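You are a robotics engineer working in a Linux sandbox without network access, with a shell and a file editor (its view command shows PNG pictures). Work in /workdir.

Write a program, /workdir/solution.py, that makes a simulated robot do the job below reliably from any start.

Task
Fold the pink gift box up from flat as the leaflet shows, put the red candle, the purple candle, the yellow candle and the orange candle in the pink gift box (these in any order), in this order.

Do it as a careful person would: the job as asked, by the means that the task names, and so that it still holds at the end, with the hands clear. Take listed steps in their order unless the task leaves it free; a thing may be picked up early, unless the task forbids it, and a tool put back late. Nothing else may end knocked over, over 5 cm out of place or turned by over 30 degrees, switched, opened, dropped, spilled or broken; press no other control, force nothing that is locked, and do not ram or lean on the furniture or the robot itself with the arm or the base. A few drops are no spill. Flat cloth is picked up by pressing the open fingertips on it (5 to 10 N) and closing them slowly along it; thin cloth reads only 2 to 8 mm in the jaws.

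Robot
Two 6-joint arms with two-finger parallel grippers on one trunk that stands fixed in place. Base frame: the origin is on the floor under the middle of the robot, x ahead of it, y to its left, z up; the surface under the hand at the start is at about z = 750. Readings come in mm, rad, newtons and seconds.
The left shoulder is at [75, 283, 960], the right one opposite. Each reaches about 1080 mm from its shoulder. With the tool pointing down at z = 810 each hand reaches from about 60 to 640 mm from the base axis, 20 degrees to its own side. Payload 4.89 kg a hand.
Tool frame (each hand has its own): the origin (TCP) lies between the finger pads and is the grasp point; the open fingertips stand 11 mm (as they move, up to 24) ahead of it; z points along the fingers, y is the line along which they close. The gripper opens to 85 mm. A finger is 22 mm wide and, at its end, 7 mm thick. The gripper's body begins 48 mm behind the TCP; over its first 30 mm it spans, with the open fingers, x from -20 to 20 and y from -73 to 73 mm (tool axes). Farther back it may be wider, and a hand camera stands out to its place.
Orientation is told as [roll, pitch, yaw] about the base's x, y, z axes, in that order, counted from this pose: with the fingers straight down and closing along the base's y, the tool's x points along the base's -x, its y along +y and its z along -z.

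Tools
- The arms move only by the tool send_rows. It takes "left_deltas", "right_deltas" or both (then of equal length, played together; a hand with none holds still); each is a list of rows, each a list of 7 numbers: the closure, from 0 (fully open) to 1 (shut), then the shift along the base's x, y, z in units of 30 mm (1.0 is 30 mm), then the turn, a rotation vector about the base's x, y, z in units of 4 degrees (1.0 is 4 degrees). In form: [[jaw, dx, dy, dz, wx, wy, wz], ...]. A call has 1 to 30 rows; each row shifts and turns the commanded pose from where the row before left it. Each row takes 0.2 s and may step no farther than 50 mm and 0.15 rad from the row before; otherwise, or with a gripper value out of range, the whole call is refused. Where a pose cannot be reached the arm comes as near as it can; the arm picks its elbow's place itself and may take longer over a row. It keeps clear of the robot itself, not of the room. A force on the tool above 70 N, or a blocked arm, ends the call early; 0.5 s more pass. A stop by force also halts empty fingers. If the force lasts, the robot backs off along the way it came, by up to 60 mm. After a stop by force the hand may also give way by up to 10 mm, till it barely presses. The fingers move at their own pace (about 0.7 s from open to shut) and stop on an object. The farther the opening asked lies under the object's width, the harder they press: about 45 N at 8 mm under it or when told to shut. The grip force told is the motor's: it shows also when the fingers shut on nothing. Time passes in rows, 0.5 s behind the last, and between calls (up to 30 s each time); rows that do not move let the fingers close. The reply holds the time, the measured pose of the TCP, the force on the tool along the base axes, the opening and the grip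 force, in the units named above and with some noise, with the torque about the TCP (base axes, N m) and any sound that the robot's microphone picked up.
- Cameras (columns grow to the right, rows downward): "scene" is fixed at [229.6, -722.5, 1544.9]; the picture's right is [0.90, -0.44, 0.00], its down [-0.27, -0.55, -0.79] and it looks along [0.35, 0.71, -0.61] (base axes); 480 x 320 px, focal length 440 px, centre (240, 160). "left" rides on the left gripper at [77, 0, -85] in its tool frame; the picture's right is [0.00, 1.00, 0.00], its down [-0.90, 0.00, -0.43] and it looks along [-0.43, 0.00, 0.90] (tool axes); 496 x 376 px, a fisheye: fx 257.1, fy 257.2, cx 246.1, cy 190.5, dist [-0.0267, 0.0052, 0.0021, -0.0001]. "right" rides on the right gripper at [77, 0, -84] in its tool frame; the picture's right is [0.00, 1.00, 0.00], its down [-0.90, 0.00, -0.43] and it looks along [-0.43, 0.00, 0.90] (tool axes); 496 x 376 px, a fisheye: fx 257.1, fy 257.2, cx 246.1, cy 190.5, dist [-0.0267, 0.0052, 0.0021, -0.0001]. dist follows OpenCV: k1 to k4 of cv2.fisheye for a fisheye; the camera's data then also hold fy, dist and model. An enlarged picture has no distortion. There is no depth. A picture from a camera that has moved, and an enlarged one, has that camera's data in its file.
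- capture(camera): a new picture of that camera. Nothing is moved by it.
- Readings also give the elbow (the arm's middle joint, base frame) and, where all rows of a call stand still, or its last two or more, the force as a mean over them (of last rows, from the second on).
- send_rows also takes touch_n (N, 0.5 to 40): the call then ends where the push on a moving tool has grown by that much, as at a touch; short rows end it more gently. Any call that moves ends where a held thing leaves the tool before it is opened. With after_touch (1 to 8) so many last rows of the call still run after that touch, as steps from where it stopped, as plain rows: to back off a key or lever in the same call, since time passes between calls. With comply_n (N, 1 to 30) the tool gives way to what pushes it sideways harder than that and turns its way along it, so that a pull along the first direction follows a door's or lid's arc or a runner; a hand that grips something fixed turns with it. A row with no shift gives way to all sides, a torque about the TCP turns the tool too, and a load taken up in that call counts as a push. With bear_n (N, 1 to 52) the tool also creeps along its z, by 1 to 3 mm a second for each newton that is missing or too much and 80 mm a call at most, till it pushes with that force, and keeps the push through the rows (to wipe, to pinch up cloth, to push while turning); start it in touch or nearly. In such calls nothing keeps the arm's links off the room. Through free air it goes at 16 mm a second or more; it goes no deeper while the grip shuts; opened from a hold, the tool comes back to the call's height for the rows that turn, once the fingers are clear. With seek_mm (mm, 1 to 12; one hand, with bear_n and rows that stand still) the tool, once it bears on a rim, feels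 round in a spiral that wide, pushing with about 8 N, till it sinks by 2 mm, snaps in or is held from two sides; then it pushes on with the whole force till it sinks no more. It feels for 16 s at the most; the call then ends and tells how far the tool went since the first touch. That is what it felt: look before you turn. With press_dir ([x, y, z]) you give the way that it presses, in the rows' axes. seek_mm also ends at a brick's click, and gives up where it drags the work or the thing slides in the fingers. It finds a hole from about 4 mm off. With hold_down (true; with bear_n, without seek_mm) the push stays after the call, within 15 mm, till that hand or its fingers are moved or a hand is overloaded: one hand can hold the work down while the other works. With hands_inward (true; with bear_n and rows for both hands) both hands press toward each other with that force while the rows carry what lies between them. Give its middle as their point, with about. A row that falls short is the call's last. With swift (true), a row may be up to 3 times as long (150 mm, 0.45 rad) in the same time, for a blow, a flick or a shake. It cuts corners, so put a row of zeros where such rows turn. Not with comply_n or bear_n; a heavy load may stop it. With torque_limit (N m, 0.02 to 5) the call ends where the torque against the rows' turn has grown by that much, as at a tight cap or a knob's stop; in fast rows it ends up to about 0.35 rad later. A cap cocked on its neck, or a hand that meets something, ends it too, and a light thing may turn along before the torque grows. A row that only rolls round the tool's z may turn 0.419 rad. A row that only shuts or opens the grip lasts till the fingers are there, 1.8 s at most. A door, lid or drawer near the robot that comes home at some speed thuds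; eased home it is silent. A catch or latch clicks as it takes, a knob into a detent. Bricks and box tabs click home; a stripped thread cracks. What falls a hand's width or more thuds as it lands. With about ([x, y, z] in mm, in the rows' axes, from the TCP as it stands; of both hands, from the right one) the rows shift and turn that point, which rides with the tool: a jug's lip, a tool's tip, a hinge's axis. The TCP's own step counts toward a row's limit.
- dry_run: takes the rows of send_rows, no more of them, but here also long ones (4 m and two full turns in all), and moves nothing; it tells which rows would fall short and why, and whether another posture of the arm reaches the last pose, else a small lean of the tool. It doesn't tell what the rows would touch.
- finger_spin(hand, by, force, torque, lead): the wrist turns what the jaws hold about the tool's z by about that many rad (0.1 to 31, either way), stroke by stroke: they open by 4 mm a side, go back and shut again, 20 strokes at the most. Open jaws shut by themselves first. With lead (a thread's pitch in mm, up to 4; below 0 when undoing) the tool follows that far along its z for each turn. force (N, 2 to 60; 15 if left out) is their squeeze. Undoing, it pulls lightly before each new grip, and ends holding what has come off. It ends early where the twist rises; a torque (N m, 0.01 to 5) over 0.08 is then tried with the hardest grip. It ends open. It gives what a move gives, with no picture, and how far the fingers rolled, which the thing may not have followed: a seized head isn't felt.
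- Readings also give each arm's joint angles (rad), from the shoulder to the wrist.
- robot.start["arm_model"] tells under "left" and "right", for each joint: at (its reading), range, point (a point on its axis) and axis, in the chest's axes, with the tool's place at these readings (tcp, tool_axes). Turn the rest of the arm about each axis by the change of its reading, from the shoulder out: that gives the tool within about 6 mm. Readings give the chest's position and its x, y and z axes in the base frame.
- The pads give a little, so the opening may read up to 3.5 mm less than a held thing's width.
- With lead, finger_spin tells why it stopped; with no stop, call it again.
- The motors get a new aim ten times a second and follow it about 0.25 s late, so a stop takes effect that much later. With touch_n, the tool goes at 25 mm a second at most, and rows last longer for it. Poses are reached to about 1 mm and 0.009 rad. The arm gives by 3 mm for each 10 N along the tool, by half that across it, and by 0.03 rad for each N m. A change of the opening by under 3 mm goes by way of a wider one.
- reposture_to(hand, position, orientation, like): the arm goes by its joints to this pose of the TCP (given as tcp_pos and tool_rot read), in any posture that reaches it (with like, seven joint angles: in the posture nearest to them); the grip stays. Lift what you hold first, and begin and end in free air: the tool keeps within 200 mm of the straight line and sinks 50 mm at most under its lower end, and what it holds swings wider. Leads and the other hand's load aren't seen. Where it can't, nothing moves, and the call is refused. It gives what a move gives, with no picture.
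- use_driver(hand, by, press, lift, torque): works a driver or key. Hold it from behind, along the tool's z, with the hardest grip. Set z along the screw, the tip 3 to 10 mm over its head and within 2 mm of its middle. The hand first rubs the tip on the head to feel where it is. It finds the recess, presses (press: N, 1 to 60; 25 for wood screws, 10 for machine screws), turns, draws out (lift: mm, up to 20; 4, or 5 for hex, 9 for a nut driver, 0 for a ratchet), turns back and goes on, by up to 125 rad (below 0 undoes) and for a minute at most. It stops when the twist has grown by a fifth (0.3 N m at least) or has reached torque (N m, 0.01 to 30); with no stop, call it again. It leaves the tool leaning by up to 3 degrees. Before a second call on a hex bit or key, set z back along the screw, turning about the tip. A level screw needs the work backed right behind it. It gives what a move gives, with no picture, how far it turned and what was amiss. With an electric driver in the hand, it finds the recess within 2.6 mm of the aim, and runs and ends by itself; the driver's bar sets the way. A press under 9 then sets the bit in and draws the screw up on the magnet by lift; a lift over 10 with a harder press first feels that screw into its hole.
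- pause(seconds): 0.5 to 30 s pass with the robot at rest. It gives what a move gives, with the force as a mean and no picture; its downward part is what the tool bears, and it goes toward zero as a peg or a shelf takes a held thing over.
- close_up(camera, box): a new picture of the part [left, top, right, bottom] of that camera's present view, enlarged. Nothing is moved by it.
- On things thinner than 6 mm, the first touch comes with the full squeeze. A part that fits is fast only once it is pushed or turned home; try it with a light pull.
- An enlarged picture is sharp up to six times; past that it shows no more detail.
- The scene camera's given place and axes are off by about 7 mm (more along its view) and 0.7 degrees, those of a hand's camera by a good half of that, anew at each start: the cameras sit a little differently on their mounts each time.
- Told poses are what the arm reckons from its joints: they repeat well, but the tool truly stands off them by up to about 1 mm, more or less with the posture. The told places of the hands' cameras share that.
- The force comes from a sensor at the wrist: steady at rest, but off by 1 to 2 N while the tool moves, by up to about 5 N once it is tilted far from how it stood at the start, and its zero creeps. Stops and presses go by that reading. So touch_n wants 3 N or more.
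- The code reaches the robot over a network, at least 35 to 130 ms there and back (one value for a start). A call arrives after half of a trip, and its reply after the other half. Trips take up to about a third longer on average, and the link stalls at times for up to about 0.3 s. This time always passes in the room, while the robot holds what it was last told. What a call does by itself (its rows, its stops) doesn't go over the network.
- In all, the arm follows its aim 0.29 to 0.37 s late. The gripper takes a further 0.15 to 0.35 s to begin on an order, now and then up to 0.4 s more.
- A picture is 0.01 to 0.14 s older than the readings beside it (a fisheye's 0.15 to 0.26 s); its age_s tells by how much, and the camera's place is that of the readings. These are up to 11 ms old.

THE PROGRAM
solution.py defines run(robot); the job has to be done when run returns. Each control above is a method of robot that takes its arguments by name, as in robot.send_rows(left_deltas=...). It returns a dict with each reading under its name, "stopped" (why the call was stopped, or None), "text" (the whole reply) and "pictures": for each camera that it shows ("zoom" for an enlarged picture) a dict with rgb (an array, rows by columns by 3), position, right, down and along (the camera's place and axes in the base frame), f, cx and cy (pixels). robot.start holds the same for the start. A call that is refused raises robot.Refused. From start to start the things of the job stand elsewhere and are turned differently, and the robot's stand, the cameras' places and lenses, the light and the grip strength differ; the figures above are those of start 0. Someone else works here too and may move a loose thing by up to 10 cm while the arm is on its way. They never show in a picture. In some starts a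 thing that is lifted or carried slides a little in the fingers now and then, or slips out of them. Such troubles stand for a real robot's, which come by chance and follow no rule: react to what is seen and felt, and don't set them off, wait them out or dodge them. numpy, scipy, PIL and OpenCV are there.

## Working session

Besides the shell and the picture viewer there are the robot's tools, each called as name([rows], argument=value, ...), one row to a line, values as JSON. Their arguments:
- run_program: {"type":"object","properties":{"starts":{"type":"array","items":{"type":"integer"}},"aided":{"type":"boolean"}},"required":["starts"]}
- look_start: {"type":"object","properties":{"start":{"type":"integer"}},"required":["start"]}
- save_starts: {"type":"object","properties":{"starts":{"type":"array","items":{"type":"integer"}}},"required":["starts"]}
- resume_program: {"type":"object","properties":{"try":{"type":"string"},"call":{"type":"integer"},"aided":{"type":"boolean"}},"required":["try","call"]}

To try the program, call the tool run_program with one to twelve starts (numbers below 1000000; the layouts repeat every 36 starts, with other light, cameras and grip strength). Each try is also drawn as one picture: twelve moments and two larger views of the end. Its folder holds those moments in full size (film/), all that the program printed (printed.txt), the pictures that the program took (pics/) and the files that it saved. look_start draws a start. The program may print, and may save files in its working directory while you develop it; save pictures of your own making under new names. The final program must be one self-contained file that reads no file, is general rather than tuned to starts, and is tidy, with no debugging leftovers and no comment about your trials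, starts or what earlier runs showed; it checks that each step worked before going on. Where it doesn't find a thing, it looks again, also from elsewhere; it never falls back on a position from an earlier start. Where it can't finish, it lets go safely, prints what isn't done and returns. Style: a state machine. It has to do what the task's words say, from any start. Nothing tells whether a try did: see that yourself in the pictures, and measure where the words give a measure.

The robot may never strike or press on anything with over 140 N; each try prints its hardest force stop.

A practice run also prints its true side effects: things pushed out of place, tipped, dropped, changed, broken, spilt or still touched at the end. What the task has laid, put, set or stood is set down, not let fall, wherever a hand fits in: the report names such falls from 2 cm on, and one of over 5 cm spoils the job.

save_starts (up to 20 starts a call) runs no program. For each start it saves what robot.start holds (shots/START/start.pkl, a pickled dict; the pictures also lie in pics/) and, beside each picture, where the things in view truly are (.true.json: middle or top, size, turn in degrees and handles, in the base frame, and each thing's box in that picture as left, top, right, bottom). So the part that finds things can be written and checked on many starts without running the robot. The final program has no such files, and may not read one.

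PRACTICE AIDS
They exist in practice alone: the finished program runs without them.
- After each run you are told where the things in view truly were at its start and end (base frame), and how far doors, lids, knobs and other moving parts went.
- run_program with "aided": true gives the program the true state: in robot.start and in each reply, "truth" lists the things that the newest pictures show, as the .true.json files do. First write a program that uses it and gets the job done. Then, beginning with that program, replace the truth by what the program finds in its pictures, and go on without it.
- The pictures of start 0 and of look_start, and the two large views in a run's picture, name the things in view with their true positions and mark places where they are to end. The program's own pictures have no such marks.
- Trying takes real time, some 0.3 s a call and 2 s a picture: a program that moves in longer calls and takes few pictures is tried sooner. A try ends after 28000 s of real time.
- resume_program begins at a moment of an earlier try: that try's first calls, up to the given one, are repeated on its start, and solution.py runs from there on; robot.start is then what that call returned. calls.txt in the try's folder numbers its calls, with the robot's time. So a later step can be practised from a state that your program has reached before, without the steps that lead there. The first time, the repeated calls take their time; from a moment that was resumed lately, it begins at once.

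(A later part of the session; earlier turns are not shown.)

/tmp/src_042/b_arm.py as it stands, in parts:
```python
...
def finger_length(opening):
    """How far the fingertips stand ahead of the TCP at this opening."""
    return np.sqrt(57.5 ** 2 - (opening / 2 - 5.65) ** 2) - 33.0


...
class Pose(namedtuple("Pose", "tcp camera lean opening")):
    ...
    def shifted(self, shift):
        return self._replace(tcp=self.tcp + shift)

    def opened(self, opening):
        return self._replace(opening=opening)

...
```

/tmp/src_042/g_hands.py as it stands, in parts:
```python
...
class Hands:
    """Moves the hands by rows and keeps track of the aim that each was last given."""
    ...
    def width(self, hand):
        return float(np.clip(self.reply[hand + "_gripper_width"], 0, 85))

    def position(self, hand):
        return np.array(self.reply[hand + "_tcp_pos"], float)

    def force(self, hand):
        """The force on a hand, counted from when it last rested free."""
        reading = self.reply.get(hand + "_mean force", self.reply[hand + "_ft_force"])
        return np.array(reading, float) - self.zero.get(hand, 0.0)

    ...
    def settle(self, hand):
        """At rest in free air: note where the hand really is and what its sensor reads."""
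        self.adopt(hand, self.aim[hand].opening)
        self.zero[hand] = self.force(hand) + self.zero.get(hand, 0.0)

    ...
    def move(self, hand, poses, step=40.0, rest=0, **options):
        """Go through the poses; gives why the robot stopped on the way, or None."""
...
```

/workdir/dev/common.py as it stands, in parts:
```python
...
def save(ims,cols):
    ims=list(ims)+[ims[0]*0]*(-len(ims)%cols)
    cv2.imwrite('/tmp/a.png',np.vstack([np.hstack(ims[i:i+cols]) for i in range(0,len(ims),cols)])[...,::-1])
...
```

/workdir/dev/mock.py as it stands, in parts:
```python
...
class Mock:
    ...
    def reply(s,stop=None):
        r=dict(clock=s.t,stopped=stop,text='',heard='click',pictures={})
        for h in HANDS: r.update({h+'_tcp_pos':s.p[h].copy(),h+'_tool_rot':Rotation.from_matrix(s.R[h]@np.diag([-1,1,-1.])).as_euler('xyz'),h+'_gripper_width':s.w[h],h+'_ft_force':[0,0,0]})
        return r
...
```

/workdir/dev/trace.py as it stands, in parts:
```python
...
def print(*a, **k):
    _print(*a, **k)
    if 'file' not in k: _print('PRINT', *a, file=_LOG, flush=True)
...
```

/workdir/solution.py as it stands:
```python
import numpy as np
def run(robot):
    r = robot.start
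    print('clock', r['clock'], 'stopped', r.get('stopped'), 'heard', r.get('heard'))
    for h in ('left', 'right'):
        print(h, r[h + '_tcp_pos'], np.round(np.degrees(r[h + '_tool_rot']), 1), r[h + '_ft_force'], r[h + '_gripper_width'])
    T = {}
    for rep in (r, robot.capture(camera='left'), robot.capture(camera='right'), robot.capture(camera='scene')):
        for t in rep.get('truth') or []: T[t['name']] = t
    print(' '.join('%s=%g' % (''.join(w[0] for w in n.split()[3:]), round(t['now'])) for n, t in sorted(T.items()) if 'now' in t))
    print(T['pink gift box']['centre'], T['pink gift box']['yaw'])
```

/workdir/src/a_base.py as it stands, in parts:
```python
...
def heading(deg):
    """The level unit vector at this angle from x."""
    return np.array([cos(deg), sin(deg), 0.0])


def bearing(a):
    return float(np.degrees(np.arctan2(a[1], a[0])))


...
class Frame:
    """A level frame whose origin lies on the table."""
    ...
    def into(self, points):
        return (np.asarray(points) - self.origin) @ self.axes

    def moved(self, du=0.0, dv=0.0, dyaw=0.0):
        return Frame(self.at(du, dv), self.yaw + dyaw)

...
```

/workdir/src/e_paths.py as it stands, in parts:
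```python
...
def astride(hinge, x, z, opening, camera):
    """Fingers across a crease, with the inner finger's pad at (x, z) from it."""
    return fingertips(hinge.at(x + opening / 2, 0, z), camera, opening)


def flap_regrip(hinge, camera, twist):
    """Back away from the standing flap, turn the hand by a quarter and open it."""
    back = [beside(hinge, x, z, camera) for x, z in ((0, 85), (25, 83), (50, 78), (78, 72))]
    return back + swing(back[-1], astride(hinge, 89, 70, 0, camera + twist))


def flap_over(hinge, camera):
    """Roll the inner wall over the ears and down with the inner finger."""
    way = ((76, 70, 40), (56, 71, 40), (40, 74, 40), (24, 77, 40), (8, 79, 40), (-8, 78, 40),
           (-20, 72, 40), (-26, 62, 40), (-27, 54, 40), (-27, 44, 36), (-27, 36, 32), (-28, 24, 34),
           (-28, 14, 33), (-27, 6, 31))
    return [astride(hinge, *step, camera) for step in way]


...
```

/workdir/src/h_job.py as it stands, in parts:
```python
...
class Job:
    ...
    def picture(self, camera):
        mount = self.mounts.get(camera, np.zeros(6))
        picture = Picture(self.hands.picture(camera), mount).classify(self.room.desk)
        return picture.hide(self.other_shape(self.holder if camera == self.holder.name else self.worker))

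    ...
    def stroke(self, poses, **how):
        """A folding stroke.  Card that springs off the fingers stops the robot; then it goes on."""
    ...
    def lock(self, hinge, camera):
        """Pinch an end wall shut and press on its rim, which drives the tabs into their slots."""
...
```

View /tmp/v.png

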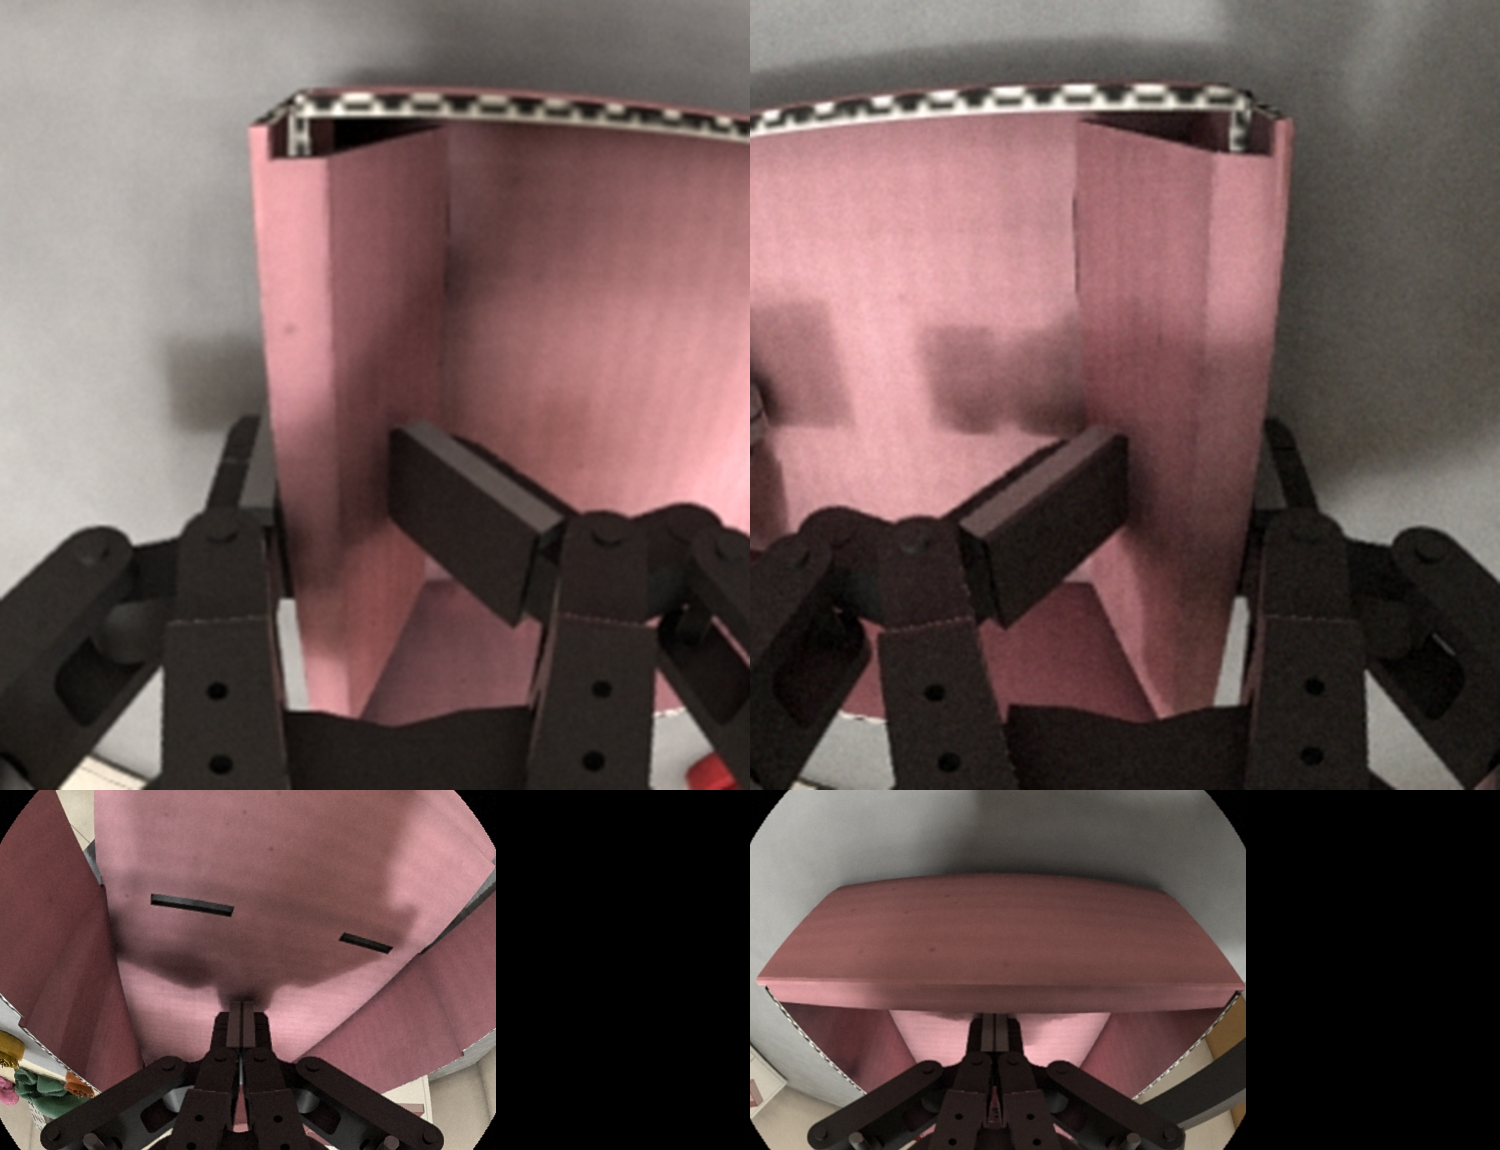

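```bash
cd /workdir && cat > /tmp/h0.py <<'E'


from types import SimpleNamespace as _NS
from PIL import Image as _Im
def light(robot, hand):
    j = Job.__new__(Job); j.robot = robot; j.hands = H = Hands(robot)
    j.worker = _NS(name=hand); j.holder = _NS(name='left' if hand == 'right' else 'right')
    j.pressing = 38 * Z
    H.aim[j.holder.name] = H.aim[j.holder.name].opened(0).shifted(-38 / STIFFNESS * Z)
    return j
_T = {}; OUT = []; PICS = []
def show(j, hinge, tag, side='right', pic=False):
    H = j.hands; hand = j.worker.name
    if pic: PICS.append(H.picture(hand)['rgb'][130:376, 110:386])
    for t in H.reply.get('truth') or []: _T[t['name'].replace('pink gift box ', '')] = t.get('now')
    p = hinge.into(H.position(hand)); f = H.force(hand) @ hinge.axes; w = H.width(hand)
    OUT.append('%s(%.0f,%.0f,%.0f)F%.1f,%.1f %.0f/%.0f/%.0f%s' % (tag, p[0] - w / 2, p[2] - finger_length(w), w, f[0], f[2], *(_T.get(side + n, -1) for n in (' outer wall', ' wall top', ' inner wall')), H.reply.get('heard') or ''))
def flush():
    print(' '.join(OUT))
    if PICS:
        P = PICS + [0 * PICS[0]] * (-len(PICS) % 5)
        _Im.fromarray(np.vstack([np.hstack(P[i:i + 5]) for i in range(0, len(P), 5)]).astype(np.uint8)).save('mont.png')
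def from_upright(robot, hand, flip, twist, way, du=0.0, pics=True, side='right', chunk=1):
    j = light(robot, hand); H = j.hands
    H.aim[hand] = a = H.aim[hand].opened(0); cam = a.camera
    yaw = cam + flip
    hinge = Frame(a.tip - (86 * cos(104) + HALF_FINGER - du) * heading(yaw), yaw)
    print('hinge', hinge.origin.round(1), round(yaw, 1))
    j.stroke(flap_regrip(hinge, cam, twist), step=10); cam += twist
    H.settle(hand)
    over = [astride(hinge, *s, cam) for s in way]
    j.stroke(over[:1], rest=3)
    j.stroke(over[1:6], step=4); show(j, hinge, 'o', side, pics)
    for i in range(6, len(over), chunk):
        H.move(hand, over[i:i + chunk], step=4); show(j, hinge, 'o', side, pics)
    j.lock(hinge, cam); show(j, hinge, 'end%d' % H.clicks, side)
    flush()
OLD = ((76, 70, 40), (56, 71, 40), (40, 74, 40), (24, 77, 40), (8, 79, 40), (-8, 78, 40),
       (-20, 72, 40), (-26, 62, 40), (-27, 54, 40), (-27, 44, 36), (-27, 36, 32), (-28, 24, 34),
       (-28, 14, 33), (-27, 6, 31))
NEW = ((76, 70, 46), (56, 72, 46), (40, 77, 46), (24, 82, 46), (8, 86, 46), (-8, 87, 46), (-18, 85, 46),
       (-27, 77, 46), (-33, 66, 46), (-35, 56, 46), (-35, 46, 42), (-33, 39, 38), (-30, 33, 34.5), (-26, 28, 31),
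       (-26, 18, 31), (-27, 6, 31))
E
cat > /tmp/mk.sh <<'E'
#!/bin/bash
cd /workdir; (cat src/*.py /tmp/h0.py; echo "def run(robot): $1") > solution.py
E
chmod +x /tmp/mk.sh; /tmp/mk.sh "from_upright(robot, 'right', 0, -90, OLD)"; python - <<'E'
exec(open('/workdir/solution.py').read())
print(bearing((Rotation.from_euler('xyz',[0,0,np.radians(89.6)]).as_matrix()@np.diag([-1,1,-1.]))[:,0]))
E
```

```text
-90.40000000000002
```

resume_program(try="058_start110", call=146, aided=true)

```text
start 110: the program ran to its end; ended at 402 s after 28 calls; force stops 0; side effects: gift box is still touched; picture: runs/063_start110/film.png
truly, at the start (base frame, mm): pink gift box middle [822.0, -457.0, 751.0], turned -139.0 degrees; red candle middle [1006.0, -243.0, 769.0], turned 10.0 degrees; pink gift box inside top [825.0, -460.0, 753.0], turned -139.0 degrees; purple candle middle [867.0, -182.0, 769.0], turned -86.0 degrees; yellow candle middle [486.0, -486.0, 769.0], turned 11.0 degrees; orange candle middle [572.0, -563.0, 769.0], turned 92.0 degrees; green t-shirt middle [414.0, -801.0, 781.0], its own corners (two of the hem, then the upper outer ends) [[370.0, -805.0, 752.0], [419.0, -772.0, 751.0], [452.0, -718.0, 751.0], [406.0, -861.0, 751.0]], the middle of its top edge [473.0, -770.0, 769.0], 20% lying open; pink gift box right front ear middle [668.0, -469.0, 751.0], turned to 0.0 degrees (shut 90.0, open 0.0); pink gift box right inner wall middle [683.0, -577.0, 751.0], turned to 0.0 degrees (shut 90.0, open 0.0); pink gift box right wall top middle [705.0, -558.0, 751.0], turned to 0.0 degrees (shut 90.0, open 0.0); pink gift box right outer wall middle [727.0, -539.0, 751.0], turned to 0.0 degrees (shut 90.0, open 0.0)
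truly, at the end (base frame, mm): pink gift box middle [745.0, -352.0, 751.0], turned -90.0 degrees; red candle middle [1006.0, -243.0, 769.0], turned 10.0 degrees; pink gift box inside top [749.0, -353.0, 753.0], turned -90.0 degrees; purple candle middle [846.0, -114.0, 769.0], turned -71.0 degrees; yellow candle middle [486.0, -486.0, 769.0], turned 11.0 degrees; orange candle middle [572.0, -563.0, 769.0], turned 92.0 degrees; pink gift box right wall top middle [744.0, -448.0, 804.0], turned to 91.2 degrees (shut 90.0, open 0.0); pink gift box front wall middle [677.0, -352.0, 778.0], turned to 86.2 degrees (shut 90.0, open 0.0); pink gift box right inner wall middle [744.0, -444.0, 778.0], turned to 88.0 degrees (shut 90.0, open 0.0); pink gift box right outer wall middle [744.0, -451.0, 778.0], turned to 89.4 degrees (shut 90.0, open 0.0); pink gift box back wall middle [813.0, -353.0, 778.0], turned to 86.2 degrees (shut 90.0, open 0.0); pink gift box right front ear middle [705.0, -447.0, 779.0], turned to 89.5 degrees (shut 90.0, open 0.0); pink gift box right back ear middle [783.0, -448.0, 779.0], turned to 89.5 degrees (shut 90.0, open 0.0); pink gift box left outer wall middle [746.0, -228.0, 752.0], turned to 0.1 degrees (shut 90.0, open 0.0); pink gift box left front ear middle [666.0, -230.0, 776.0], turned to -23.9 degrees (shut 90.0, open 0.0); pink gift box left back ear middle [821.0, -230.0, 776.0], turned to -13.9 degrees (shut 90.0, open 0.0)
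truly, parts that move: pink gift box right front ear turns from 90 (shut) to 0 (open) degrees: 0 at the start, 0 to 90.1 on the way, 89.5 at the end; pink gift box right inner wall turns from 90 (shut) to 0 (open) degrees: 0 at the start, 0 to 109.1 on the way, 88 at the end; pink gift box right wall top turns from 90 (shut) to 0 (open) degrees: 0 at the start, 0 to 99.9 on the way, 91.2 at the end; pink gift box right outer wall turns from 90 (shut) to 0 (open) degrees: 0 at the start, 0 to 90.5 on the way, 89.4 at the end; pink gift box front wall turns from 90 (shut) to 0 (open) degrees: 86.7 at the start, 85.6 to 86.7 on the way, 86.2 at the end; pink gift box back wall turns from 90 (shut) to 0 (open) degrees: 85 at the start, 84 to 86.2 on the way, 86.2 at the end; pink gift box right back ear turns from 90 (shut) to 0 (open) degrees: 88 at the start, 83.6 to 90.1 on the way, 89.5 at the end; pink gift box left outer wall turns from 90 (shut) to 0 (open) degrees: 0.1 at the start, 0.1 to 0.1 on the way, 0.1 at the end
hinge [ 742.3 -450.2  750. ] -90.4
o(-7,78,40)F1.2,0.4 88/32/7 o(-20,73,40)F1.2,2.3 90/42/10 o(-26,63,40)F1.4,3.1 90/62/13 o(-27,56,40)F0.6,4.0 90/78/13 o(-27,46,37)F-0.2,4.4 90/98/14 o(-28,39,34)F-1.7,6.8 90/100/31 o(-28,26,34)F-0.6,2.0 90/98/45 o(-28,15,33)F-2.1,1.5 90/99/52 o(-28,6,32)F-2.4,-0.4 90/98/58 end2(-6,80,0)F-0.4,-0.8 89/91/88
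```

View /workdir/runs/063_start110/mont.png

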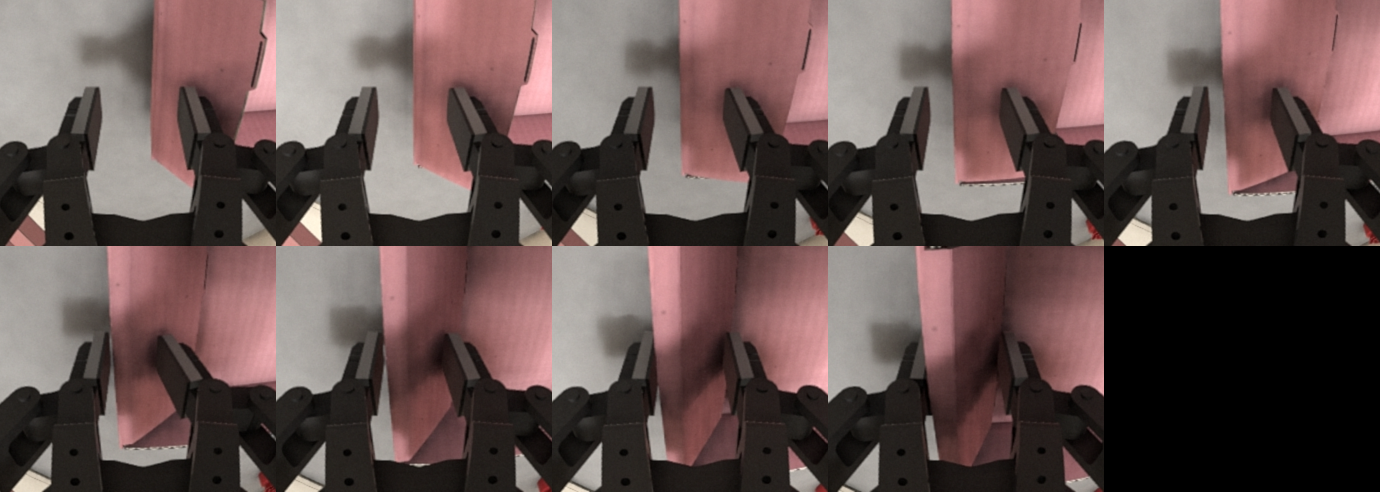

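```bash
/tmp/mk.sh "from_upright(robot, 'right', 0, -90, NEW)"
```

```text
(no output)
```

resume_program(try="058_start110", call=146, aided=true)

```text
start 110: the program ran to its end; ended at 404 s after 32 calls; force stops 0; side effects: gift box is still touched; picture: runs/064_start110/film.png
truly, at the start (base frame, mm): pink gift box middle [822.0, -457.0, 751.0], turned -139.0 degrees; red candle middle [1006.0, -243.0, 769.0], turned 10.0 degrees; pink gift box inside top [825.0, -460.0, 753.0], turned -139.0 degrees; purple candle middle [867.0, -182.0, 769.0], turned -86.0 degrees; yellow candle middle [486.0, -486.0, 769.0], turned 11.0 degrees; orange candle middle [572.0, -563.0, 769.0], turned 92.0 degrees; green t-shirt middle [414.0, -801.0, 781.0], its own corners (two of the hem, then the upper outer ends) [[370.0, -805.0, 752.0], [419.0, -772.0, 751.0], [452.0, -718.0, 751.0], [406.0, -861.0, 751.0]], the middle of its top edge [473.0, -770.0, 769.0], 20% lying open; pink gift box right front ear middle [668.0, -469.0, 751.0], turned to 0.0 degrees (shut 90.0, open 0.0); pink gift box right inner wall middle [683.0, -577.0, 751.0], turned to 0.0 degrees (shut 90.0, open 0.0); pink gift box right wall top middle [705.0, -558.0, 751.0], turned to 0.0 degrees (shut 90.0, open 0.0); pink gift box right outer wall middle [727.0, -539.0, 751.0], turned to 0.0 degrees (shut 90.0, open 0.0)
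truly, at the end (base frame, mm): pink gift box middle [745.0, -353.0, 751.0], turned -91.0 degrees; red candle middle [1006.0, -243.0, 769.0], turned 10.0 degrees; pink gift box inside top [749.0, -353.0, 753.0], turned -91.0 degrees; purple candle middle [846.0, -114.0, 769.0], turned -71.0 degrees; yellow candle middle [486.0, -486.0, 769.0], turned 11.0 degrees; orange candle middle [572.0, -563.0, 769.0], turned 92.0 degrees; pink gift box right wall top middle [744.0, -448.0, 804.0], turned to 90.9 degrees (shut 90.0, open 0.0); pink gift box front wall middle [677.0, -352.0, 778.0], turned to 86.2 degrees (shut 90.0, open 0.0); pink gift box right inner wall middle [744.0, -444.0, 778.0], turned to 88.3 degrees (shut 90.0, open 0.0); pink gift box right outer wall middle [744.0, -451.0, 778.0], turned to 89.4 degrees (shut 90.0, open 0.0); pink gift box back wall middle [813.0, -353.0, 778.0], turned to 86.2 degrees (shut 90.0, open 0.0); pink gift box right front ear middle [705.0, -447.0, 779.0], turned to 89.5 degrees (shut 90.0, open 0.0); pink gift box right back ear middle [783.0, -448.0, 779.0], turned to 89.5 degrees (shut 90.0, open 0.0); pink gift box left outer wall middle [746.0, -228.0, 752.0], turned to 0.1 degrees (shut 90.0, open 0.0); pink gift box left front ear middle [666.0, -230.0, 776.0], turned to -23.9 degrees (shut 90.0, open 0.0); pink gift box left back ear middle [821.0, -230.0, 776.0], turned to -13.9 degrees (shut 90.0, open 0.0)
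truly, parts that move: pink gift box right front ear turns from 90 (shut) to 0 (open) degrees: 0 at the start, 0 to 90.1 on the way, 89.5 at the end; pink gift box right inner wall turns from 90 (shut) to 0 (open) degrees: 0 at the start, 0 to 108.9 on the way, 88.3 at the end; pink gift box right wall top turns from 90 (shut) to 0 (open) degrees: 0 at the start, 0 to 99.7 on the way, 90.9 at the end; pink gift box right outer wall turns from 90 (shut) to 0 (open) degrees: 0 at the start, 0 to 90.5 on the way, 89.4 at the end; pink gift box front wall turns from 90 (shut) to 0 (open) degrees: 86.7 at the start, 85.6 to 86.7 on the way, 86.2 at the end; pink gift box back wall turns from 90 (shut) to 0 (open) degrees: 85 at the start, 83.9 to 86.2 on the way, 86.2 at the end; pink gift box right back ear turns from 90 (shut) to 0 (open) degrees: 88 at the start, 83.6 to 90.1 on the way, 89.5 at the end; pink gift box left outer wall turns from 90 (shut) to 0 (open) degrees: 0.1 at the start, 0.1 to 0.1 on the way, 0.1 at the end
hinge [ 742.3 -450.2  750. ] -90.4
o(-8,87,46)F1.0,0.5 85/32/7 o(-18,85,46)F0.6,0.1 90/34/8 o(-26,77,46)F1.8,1.5 90/45/12 o(-33,66,46)F1.4,2.1 90/62/14 o(-35,56,46)F1.1,2.7 90/77/14 o(-35,47,42)F0.5,3.4 90/90/15 o(-34,40,39)F0.1,4.4 90/99/19 o(-31,34,35)F-0.2,4.7 90/99/29 o(-27,30,32)F-1.5,3.4 90/100/40 o(-27,19,32)F-1.5,3.0 90/99/51 o(-27,7,32)F-1.3,2.4 90/99/58 end2(-6,80,0)F-0.4,-0.4 89/91/88
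```

View /workdir/runs/064_start110/mont.png

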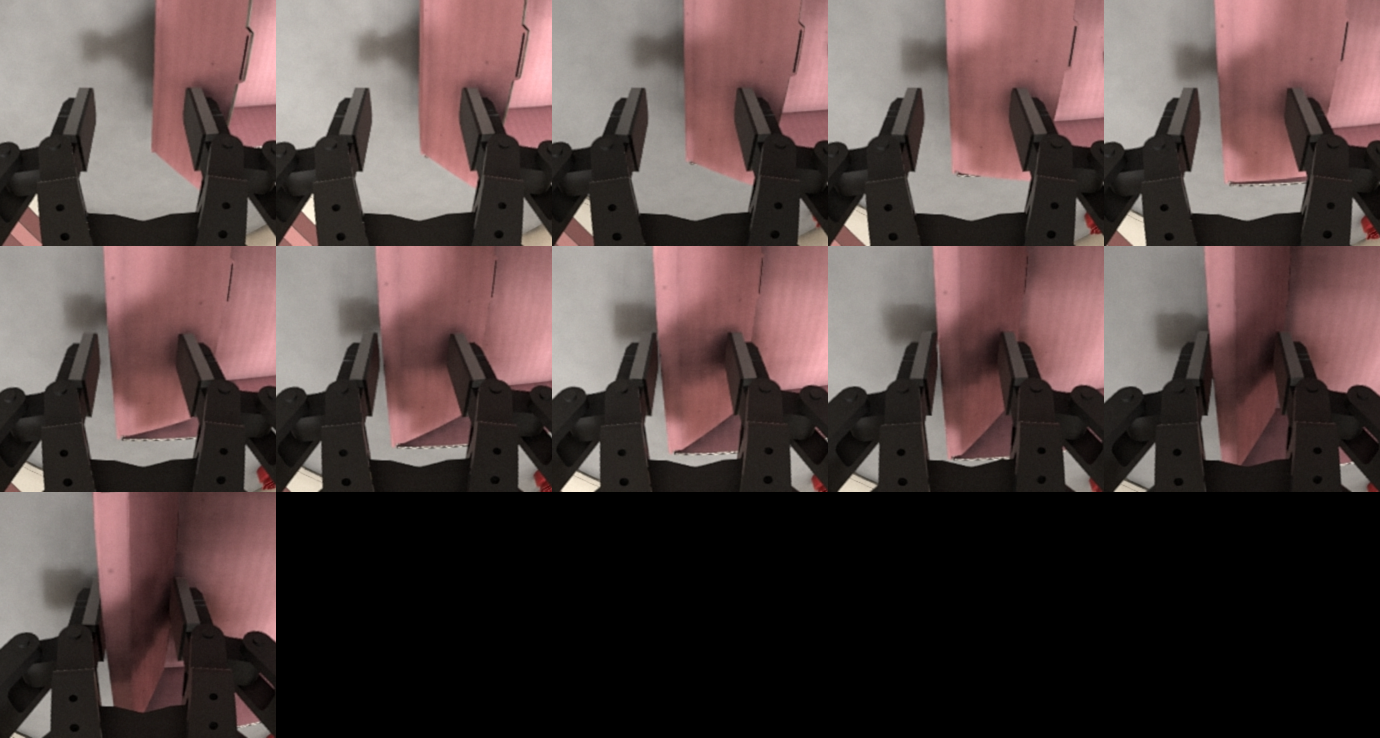

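```bash
/tmp/mk.sh "from_upright(robot, 'right', 0, -90, NEW, du=3.5, chunk=3)"
```

```text
(no output)
```

resume_program(try="058_start110", call=146, aided=true)

```text
start 110: the program ran to its end; ended at 397 s after 20 calls; force stops 0; side effects: gift box is still touched; picture: runs/065_start110/film.png
truly, at the start (base frame, mm): pink gift box middle [822.0, -457.0, 751.0], turned -139.0 degrees; red candle middle [1006.0, -243.0, 769.0], turned 10.0 degrees; pink gift box inside top [825.0, -460.0, 753.0], turned -139.0 degrees; purple candle middle [867.0, -182.0, 769.0], turned -86.0 degrees; yellow candle middle [486.0, -486.0, 769.0], turned 11.0 degrees; orange candle middle [572.0, -563.0, 769.0], turned 92.0 degrees; green t-shirt middle [414.0, -801.0, 781.0], its own corners (two of the hem, then the upper outer ends) [[370.0, -805.0, 752.0], [419.0, -772.0, 751.0], [452.0, -718.0, 751.0], [406.0, -861.0, 751.0]], the middle of its top edge [473.0, -770.0, 769.0], 20% lying open; pink gift box right front ear middle [668.0, -469.0, 751.0], turned to 0.0 degrees (shut 90.0, open 0.0); pink gift box right inner wall middle [683.0, -577.0, 751.0], turned to 0.0 degrees (shut 90.0, open 0.0); pink gift box right wall top middle [705.0, -558.0, 751.0], turned to 0.0 degrees (shut 90.0, open 0.0); pink gift box right outer wall middle [727.0, -539.0, 751.0], turned to 0.0 degrees (shut 90.0, open 0.0)
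truly, at the end (base frame, mm): pink gift box middle [745.0, -353.0, 751.0], turned -91.0 degrees; red candle middle [1006.0, -243.0, 769.0], turned 10.0 degrees; pink gift box inside top [749.0, -353.0, 753.0], turned -91.0 degrees; purple candle middle [846.0, -114.0, 769.0], turned -71.0 degrees; yellow candle middle [486.0, -486.0, 769.0], turned 11.0 degrees; orange candle middle [572.0, -563.0, 769.0], turned 92.0 degrees; pink gift box right wall top middle [744.0, -448.0, 805.0], turned to 87.2 degrees (shut 90.0, open 0.0); pink gift box front wall middle [677.0, -352.0, 778.0], turned to 86.2 degrees (shut 90.0, open 0.0); pink gift box right inner wall middle [744.0, -444.0, 779.0], turned to 92.0 degrees (shut 90.0, open 0.0); pink gift box right outer wall middle [744.0, -451.0, 778.0], turned to 89.4 degrees (shut 90.0, open 0.0); pink gift box back wall middle [813.0, -353.0, 778.0], turned to 86.1 degrees (shut 90.0, open 0.0); pink gift box right front ear middle [705.0, -447.0, 779.0], turned to 89.5 degrees (shut 90.0, open 0.0); pink gift box right back ear middle [783.0, -448.0, 779.0], turned to 89.5 degrees (shut 90.0, open 0.0); pink gift box left outer wall middle [746.0, -228.0, 752.0], turned to 0.1 degrees (shut 90.0, open 0.0); pink gift box left front ear middle [666.0, -230.0, 776.0], turned to -23.9 degrees (shut 90.0, open 0.0); pink gift box left back ear middle [821.0, -230.0, 776.0], turned to -13.9 degrees (shut 90.0, open 0.0)
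truly, parts that move: pink gift box right front ear turns from 90 (shut) to 0 (open) degrees: 0 at the start, 0 to 90 on the way, 89.5 at the end; pink gift box right inner wall turns from 90 (shut) to 0 (open) degrees: 0 at the start, 0 to 108.1 on the way, 92 at the end; pink gift box right wall top turns from 90 (shut) to 0 (open) degrees: 0 at the start, 0 to 99.5 on the way, 87.2 at the end; pink gift box right outer wall turns from 90 (shut) to 0 (open) degrees: 0 at the start, 0 to 90.5 on the way, 89.4 at the end; pink gift box front wall turns from 90 (shut) to 0 (open) degrees: 86.7 at the start, 85.6 to 86.7 on the way, 86.2 at the end; pink gift box back wall turns from 90 (shut) to 0 (open) degrees: 85 at the start, 83.9 to 86.2 on the way, 86.1 at the end; pink gift box right back ear turns from 90 (shut) to 0 (open) degrees: 88 at the start, 88 to 90 on the way, 89.5 at the end; pink gift box left outer wall turns from 90 (shut) to 0 (open) degrees: 0.1 at the start, 0.1 to 0.1 on the way, 0.1 at the end
hinge [ 742.3 -453.7  750. ] -90.4
o(-7,87,46)F1.1,0.5 83/31/7 o(-32,66,46)F1.3,2.4 90/61/14 o(-33,41,38)F-0.2,5.4 90/99/21 o(-26,19,31)F-1.3,2.6 90/100/56 o(-28,10,32)F-5.4,8.3 90/98/59 end2(-5,80,0)F0.3,-0.1 89/87/92
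```

```bash
/tmp/mk.sh "from_upright(robot, 'right', 0, -90, NEW, du=-3, chunk=3)"
```

```text
(no output)
```

resume_program(try="058_start110", call=146, aided=true)

```text
start 110: the program ran to its end; ended at 398 s after 20 calls; force stops 0; side effects: gift box is still touched; picture: runs/066_start110/film.png
truly, at the start (base frame, mm): pink gift box middle [822.0, -457.0, 751.0], turned -139.0 degrees; red candle middle [1006.0, -243.0, 769.0], turned 10.0 degrees; pink gift box inside top [825.0, -460.0, 753.0], turned -139.0 degrees; purple candle middle [867.0, -182.0, 769.0], turned -86.0 degrees; yellow candle middle [486.0, -486.0, 769.0], turned 11.0 degrees; orange candle middle [572.0, -563.0, 769.0], turned 92.0 degrees; green t-shirt middle [414.0, -801.0, 781.0], its own corners (two of the hem, then the upper outer ends) [[370.0, -805.0, 752.0], [419.0, -772.0, 751.0], [452.0, -718.0, 751.0], [406.0, -861.0, 751.0]], the middle of its top edge [473.0, -770.0, 769.0], 20% lying open; pink gift box right front ear middle [668.0, -469.0, 751.0], turned to 0.0 degrees (shut 90.0, open 0.0); pink gift box right inner wall middle [683.0, -577.0, 751.0], turned to 0.0 degrees (shut 90.0, open 0.0); pink gift box right wall top middle [705.0, -558.0, 751.0], turned to 0.0 degrees (shut 90.0, open 0.0); pink gift box right outer wall middle [727.0, -539.0, 751.0], turned to 0.0 degrees (shut 90.0, open 0.0)
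truly, at the end (base frame, mm): pink gift box middle [745.0, -352.0, 751.0], turned -91.0 degrees; red candle middle [1006.0, -243.0, 769.0], turned 10.0 degrees; pink gift box inside top [749.0, -352.0, 753.0], turned -91.0 degrees; purple candle middle [846.0, -114.0, 769.0], turned -71.0 degrees; yellow candle middle [486.0, -486.0, 769.0], turned 11.0 degrees; orange candle middle [572.0, -563.0, 769.0], turned 92.0 degrees; pink gift box right wall top middle [744.0, -448.0, 804.0], turned to 93.4 degrees (shut 90.0, open 0.0); pink gift box front wall middle [677.0, -352.0, 778.0], turned to 86.2 degrees (shut 90.0, open 0.0); pink gift box right inner wall middle [744.0, -444.0, 778.0], turned to 85.8 degrees (shut 90.0, open 0.0); pink gift box right outer wall middle [744.0, -451.0, 778.0], turned to 89.5 degrees (shut 90.0, open 0.0); pink gift box right front ear middle [705.0, -447.0, 779.0], turned to 89.5 degrees (shut 90.0, open 0.0); pink gift box back wall middle [813.0, -353.0, 778.0], turned to 86.1 degrees (shut 90.0, open 0.0); pink gift box right back ear middle [783.0, -448.0, 779.0], turned to 89.5 degrees (shut 90.0, open 0.0); pink gift box left outer wall middle [746.0, -227.0, 752.0], turned to 0.1 degrees (shut 90.0, open 0.0); pink gift box left front ear middle [666.0, -230.0, 776.0], turned to -23.9 degrees (shut 90.0, open 0.0); pink gift box left back ear middle [821.0, -230.0, 776.0], turned to -13.9 degrees (shut 90.0, open 0.0)
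truly, parts that move: pink gift box right front ear turns from 90 (shut) to 0 (open) degrees: 0 at the start, 0 to 90 on the way, 89.5 at the end; pink gift box right inner wall turns from 90 (shut) to 0 (open) degrees: 0 at the start, 0 to 108.2 on the way, 85.8 at the end; pink gift box right wall top turns from 90 (shut) to 0 (open) degrees: 0 at the start, 0 to 99.3 on the way, 93.4 at the end; pink gift box right outer wall turns from 90 (shut) to 0 (open) degrees: 0 at the start, 0 to 90.5 on the way, 89.5 at the end; pink gift box front wall turns from 90 (shut) to 0 (open) degrees: 86.7 at the start, 85.6 to 86.7 on the way, 86.2 at the end; pink gift box back wall turns from 90 (shut) to 0 (open) degrees: 85 at the start, 83.9 to 86.2 on the way, 86.1 at the end; pink gift box right back ear turns from 90 (shut) to 0 (open) degrees: 88 at the start, 83.6 to 90.1 on the way, 89.5 at the end; pink gift box left outer wall turns from 90 (shut) to 0 (open) degrees: 0.1 at the start, 0.1 to 0.1 on the way, 0.1 at the end
hinge [ 742.4 -447.2  750. ] -90.4
o(-7,86,46)F1.3,0.6 87/32/7 o(-32,66,46)F1.9,2.1 90/62/14 o(-34,39,39)F-2.8,1.7 90/98/18 o(-26,18,31)F-0.8,3.1 90/99/49 o(-26,6,31)F-1.2,2.0 90/99/56 end2(-5,79,0)F-0.1,-0.6 90/93/86
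```

```bash
cat >> /tmp/h0.py <<'E'
def unstick(robot, hand, centre, yaw, side='right'):
    j = light(robot, hand); H = j.hands
    hinge = Frame(centre, yaw).moved(HALF_U); cam = H.aim[hand].camera
    over = [astride(hinge, *s, cam) for s in NEW]
    show(j, hinge, 'stuck', side, True)
    H.move(hand, [astride(hinge, -41, 44, 46, cam)], step=6, rest=2); show(j, hinge, 'up', side, True)
    H.move(hand, over[10:13], step=4); show(j, hinge, 'o', side, True)
    H.move(hand, over[13:], step=4, rest=1); show(j, hinge, 'o', side, True)
    j.lock(hinge, cam); show(j, hinge, 'end%d' % H.clicks, side, True)
    flush()
E
/tmp/mk.sh "unstick(robot, 'left', (505.2, 172.6), 110.2)"; python - <<'E'
import numpy as np
# hinge from the aim of the stuck hand: TCP at x=-11.5
print(np.array([476.3,253.9])+(11.5-98.3)*np.array([np.cos(np.radians(110.2)),np.sin(np.radians(110.2))]))
E
```

```text
[506.27188367 172.43880562]
```

resume_program(try="058_start111", call=201, aided=true)

```text
start 111: the program ran to its end; ended at 563 s after 16 calls; force stops 0; side effects: gift box is still touched; picture: runs/067_start111/film.png
truly, at the start (base frame, mm): pink gift box middle [496.0, 197.0, 751.0], turned -110.0 degrees; red candle middle [525.0, 496.0, 769.0], turned -157.0 degrees; pink gift box inside top [500.0, 195.0, 753.0], turned -110.0 degrees; purple candle middle [725.0, 350.0, 769.0], turned 96.0 degrees; yellow candle middle [408.0, -153.0, 769.0], turned 86.0 degrees; orange candle middle [556.0, -116.0, 769.0], turned -178.0 degrees; pink gift box right back ear middle [541.0, 49.0, 751.0], turned to 0.0 degrees (shut 90.0, open 0.0); pink gift box right inner wall middle [434.0, 23.0, 751.0], turned to 0.0 degrees (shut 90.0, open 0.0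); pink gift box right wall top middle [444.0, 51.0, 751.0], turned to 0.0 degrees (shut 90.0, open 0.0); green t-shirt middle [559.0, -324.0, 781.0], its own corners (two of the hem, then the upper outer ends) [[531.0, -358.0, 752.0], [542.0, -300.0, 751.0], [527.0, -238.0, 751.0], [596.0, -372.0, 751.0]], the middle of its top edge [579.0, -260.0, 769.0], 20% lying open; pink gift box right outer wall middle [454.0, 79.0, 751.0], turned to 0.0 degrees (shut 90.0, open 0.0); pink gift box left front ear middle [451.0, 345.0, 751.0], turned to 0.0 degrees (shut 90.0, open 0.0); pink gift box left inner wall middle [558.0, 370.0, 751.0], turned to 0.0 degrees (shut 90.0, open 0.0); pink gift box left wall top middle [548.0, 342.0, 751.0], turned to 0.0 degrees (shut 90.0, open 0.0); pink gift box left outer wall middle [538.0, 314.0, 751.0], turned to 0.0 degrees (shut 90.0, open 0.0); pink gift box back wall middle [584.0, 165.0, 751.0], turned to 0.0 degrees (shut 90.0, open 0.0)
truly, at the end (base frame, mm): pink gift box middle [504.0, 176.0, 751.0], turned 110.0 degrees; red candle middle [525.0, 496.0, 769.0], turned -157.0 degrees; pink gift box inside top [500.0, 174.0, 753.0], turned 110.0 degrees; purple candle middle [746.0, 51.0, 769.0], turned 66.0 degrees; yellow candle middle [408.0, -153.0, 769.0], turned 86.0 degrees; orange candle middle [556.0, -116.0, 769.0], turned -178.0 degrees; pink gift box right wall top middle [471.0, 265.0, 804.0], turned to 93.6 degrees (shut 90.0, open 0.0); pink gift box left inner wall middle [535.0, 90.0, 778.0], turned to 89.8 degrees (shut 90.0, open 0.0); pink gift box right outer wall middle [470.0, 268.0, 778.0], turned to 89.5 degrees (shut 90.0, open 0.0); pink gift box right inner wall middle [472.0, 261.0, 778.0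], turned to 85.6 degrees (shut 90.0, open 0.0); pink gift box front wall middle [566.0, 199.0, 778.0], turned to 89.3 degrees (shut 90.0, open 0.0); pink gift box left outer wall middle [538.0, 83.0, 778.0], turned to 89.4 degrees (shut 90.0, open 0.0); pink gift box left wall top middle [537.0, 86.0, 805.0], turned to 89.4 degrees (shut 90.0, open 0.0); pink gift box back wall middle [440.0, 152.0, 778.0], turned to 86.1 degrees (shut 90.0, open 0.0); pink gift box right back ear middle [434.0, 252.0, 779.0], turned to 89.5 degrees (shut 90.0, open 0.0); pink gift box left back ear middle [500.0, 73.0, 779.0], turned to 89.5 degrees (shut 90.0, open 0.0)
truly, parts that move: pink gift box right back ear turns from 90 (shut) to 0 (open) degrees: 0 at the start, 0 to 90 on the way, 89.5 at the end; pink gift box right inner wall turns from 90 (shut) to 0 (open) degrees: 0 at the start, 0 to 107.1 on the way, 85.6 at the end; pink gift box right wall top turns from 90 (shut) to 0 (open) degrees: 0 at the start, 0 to 98.6 on the way, 93.6 at the end; pink gift box right outer wall turns from 90 (shut) to 0 (open) degrees: 0 at the start, 0 to 90.5 on the way, 89.5 at the end; pink gift box left front ear turns from 90 (shut) to 0 (open) degrees: 0 at the start, 0 to 0 on the way, 0 at the end; pink gift box left inner wall turns from 90 (shut) to 0 (open) degrees: 0 at the start, 0 to 89.8 on the way, 89.8 at the end; pink gift box left wall top turns from 90 (shut) to 0 (open) degrees: 0 at the start, 0 to 89.4 on the way, 89.4 at the end; pink gift box left outer wall turns from 90 (shut) to 0 (open) degrees: 0 at the start, 0 to 89.4 on the way, 89.4 at the end
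stuck(-33,16,42)F-10.9,20.9 89/99/61 up(-37,36,46)F0.1,1.1 85/82/42 o(-26,25,35)F-1.1,1.9 88/95/48 o(-24,2,32)F-2.3,14.0 89/98/61 end2(-2,71,0)F0.0,0.2 90/94/86
```

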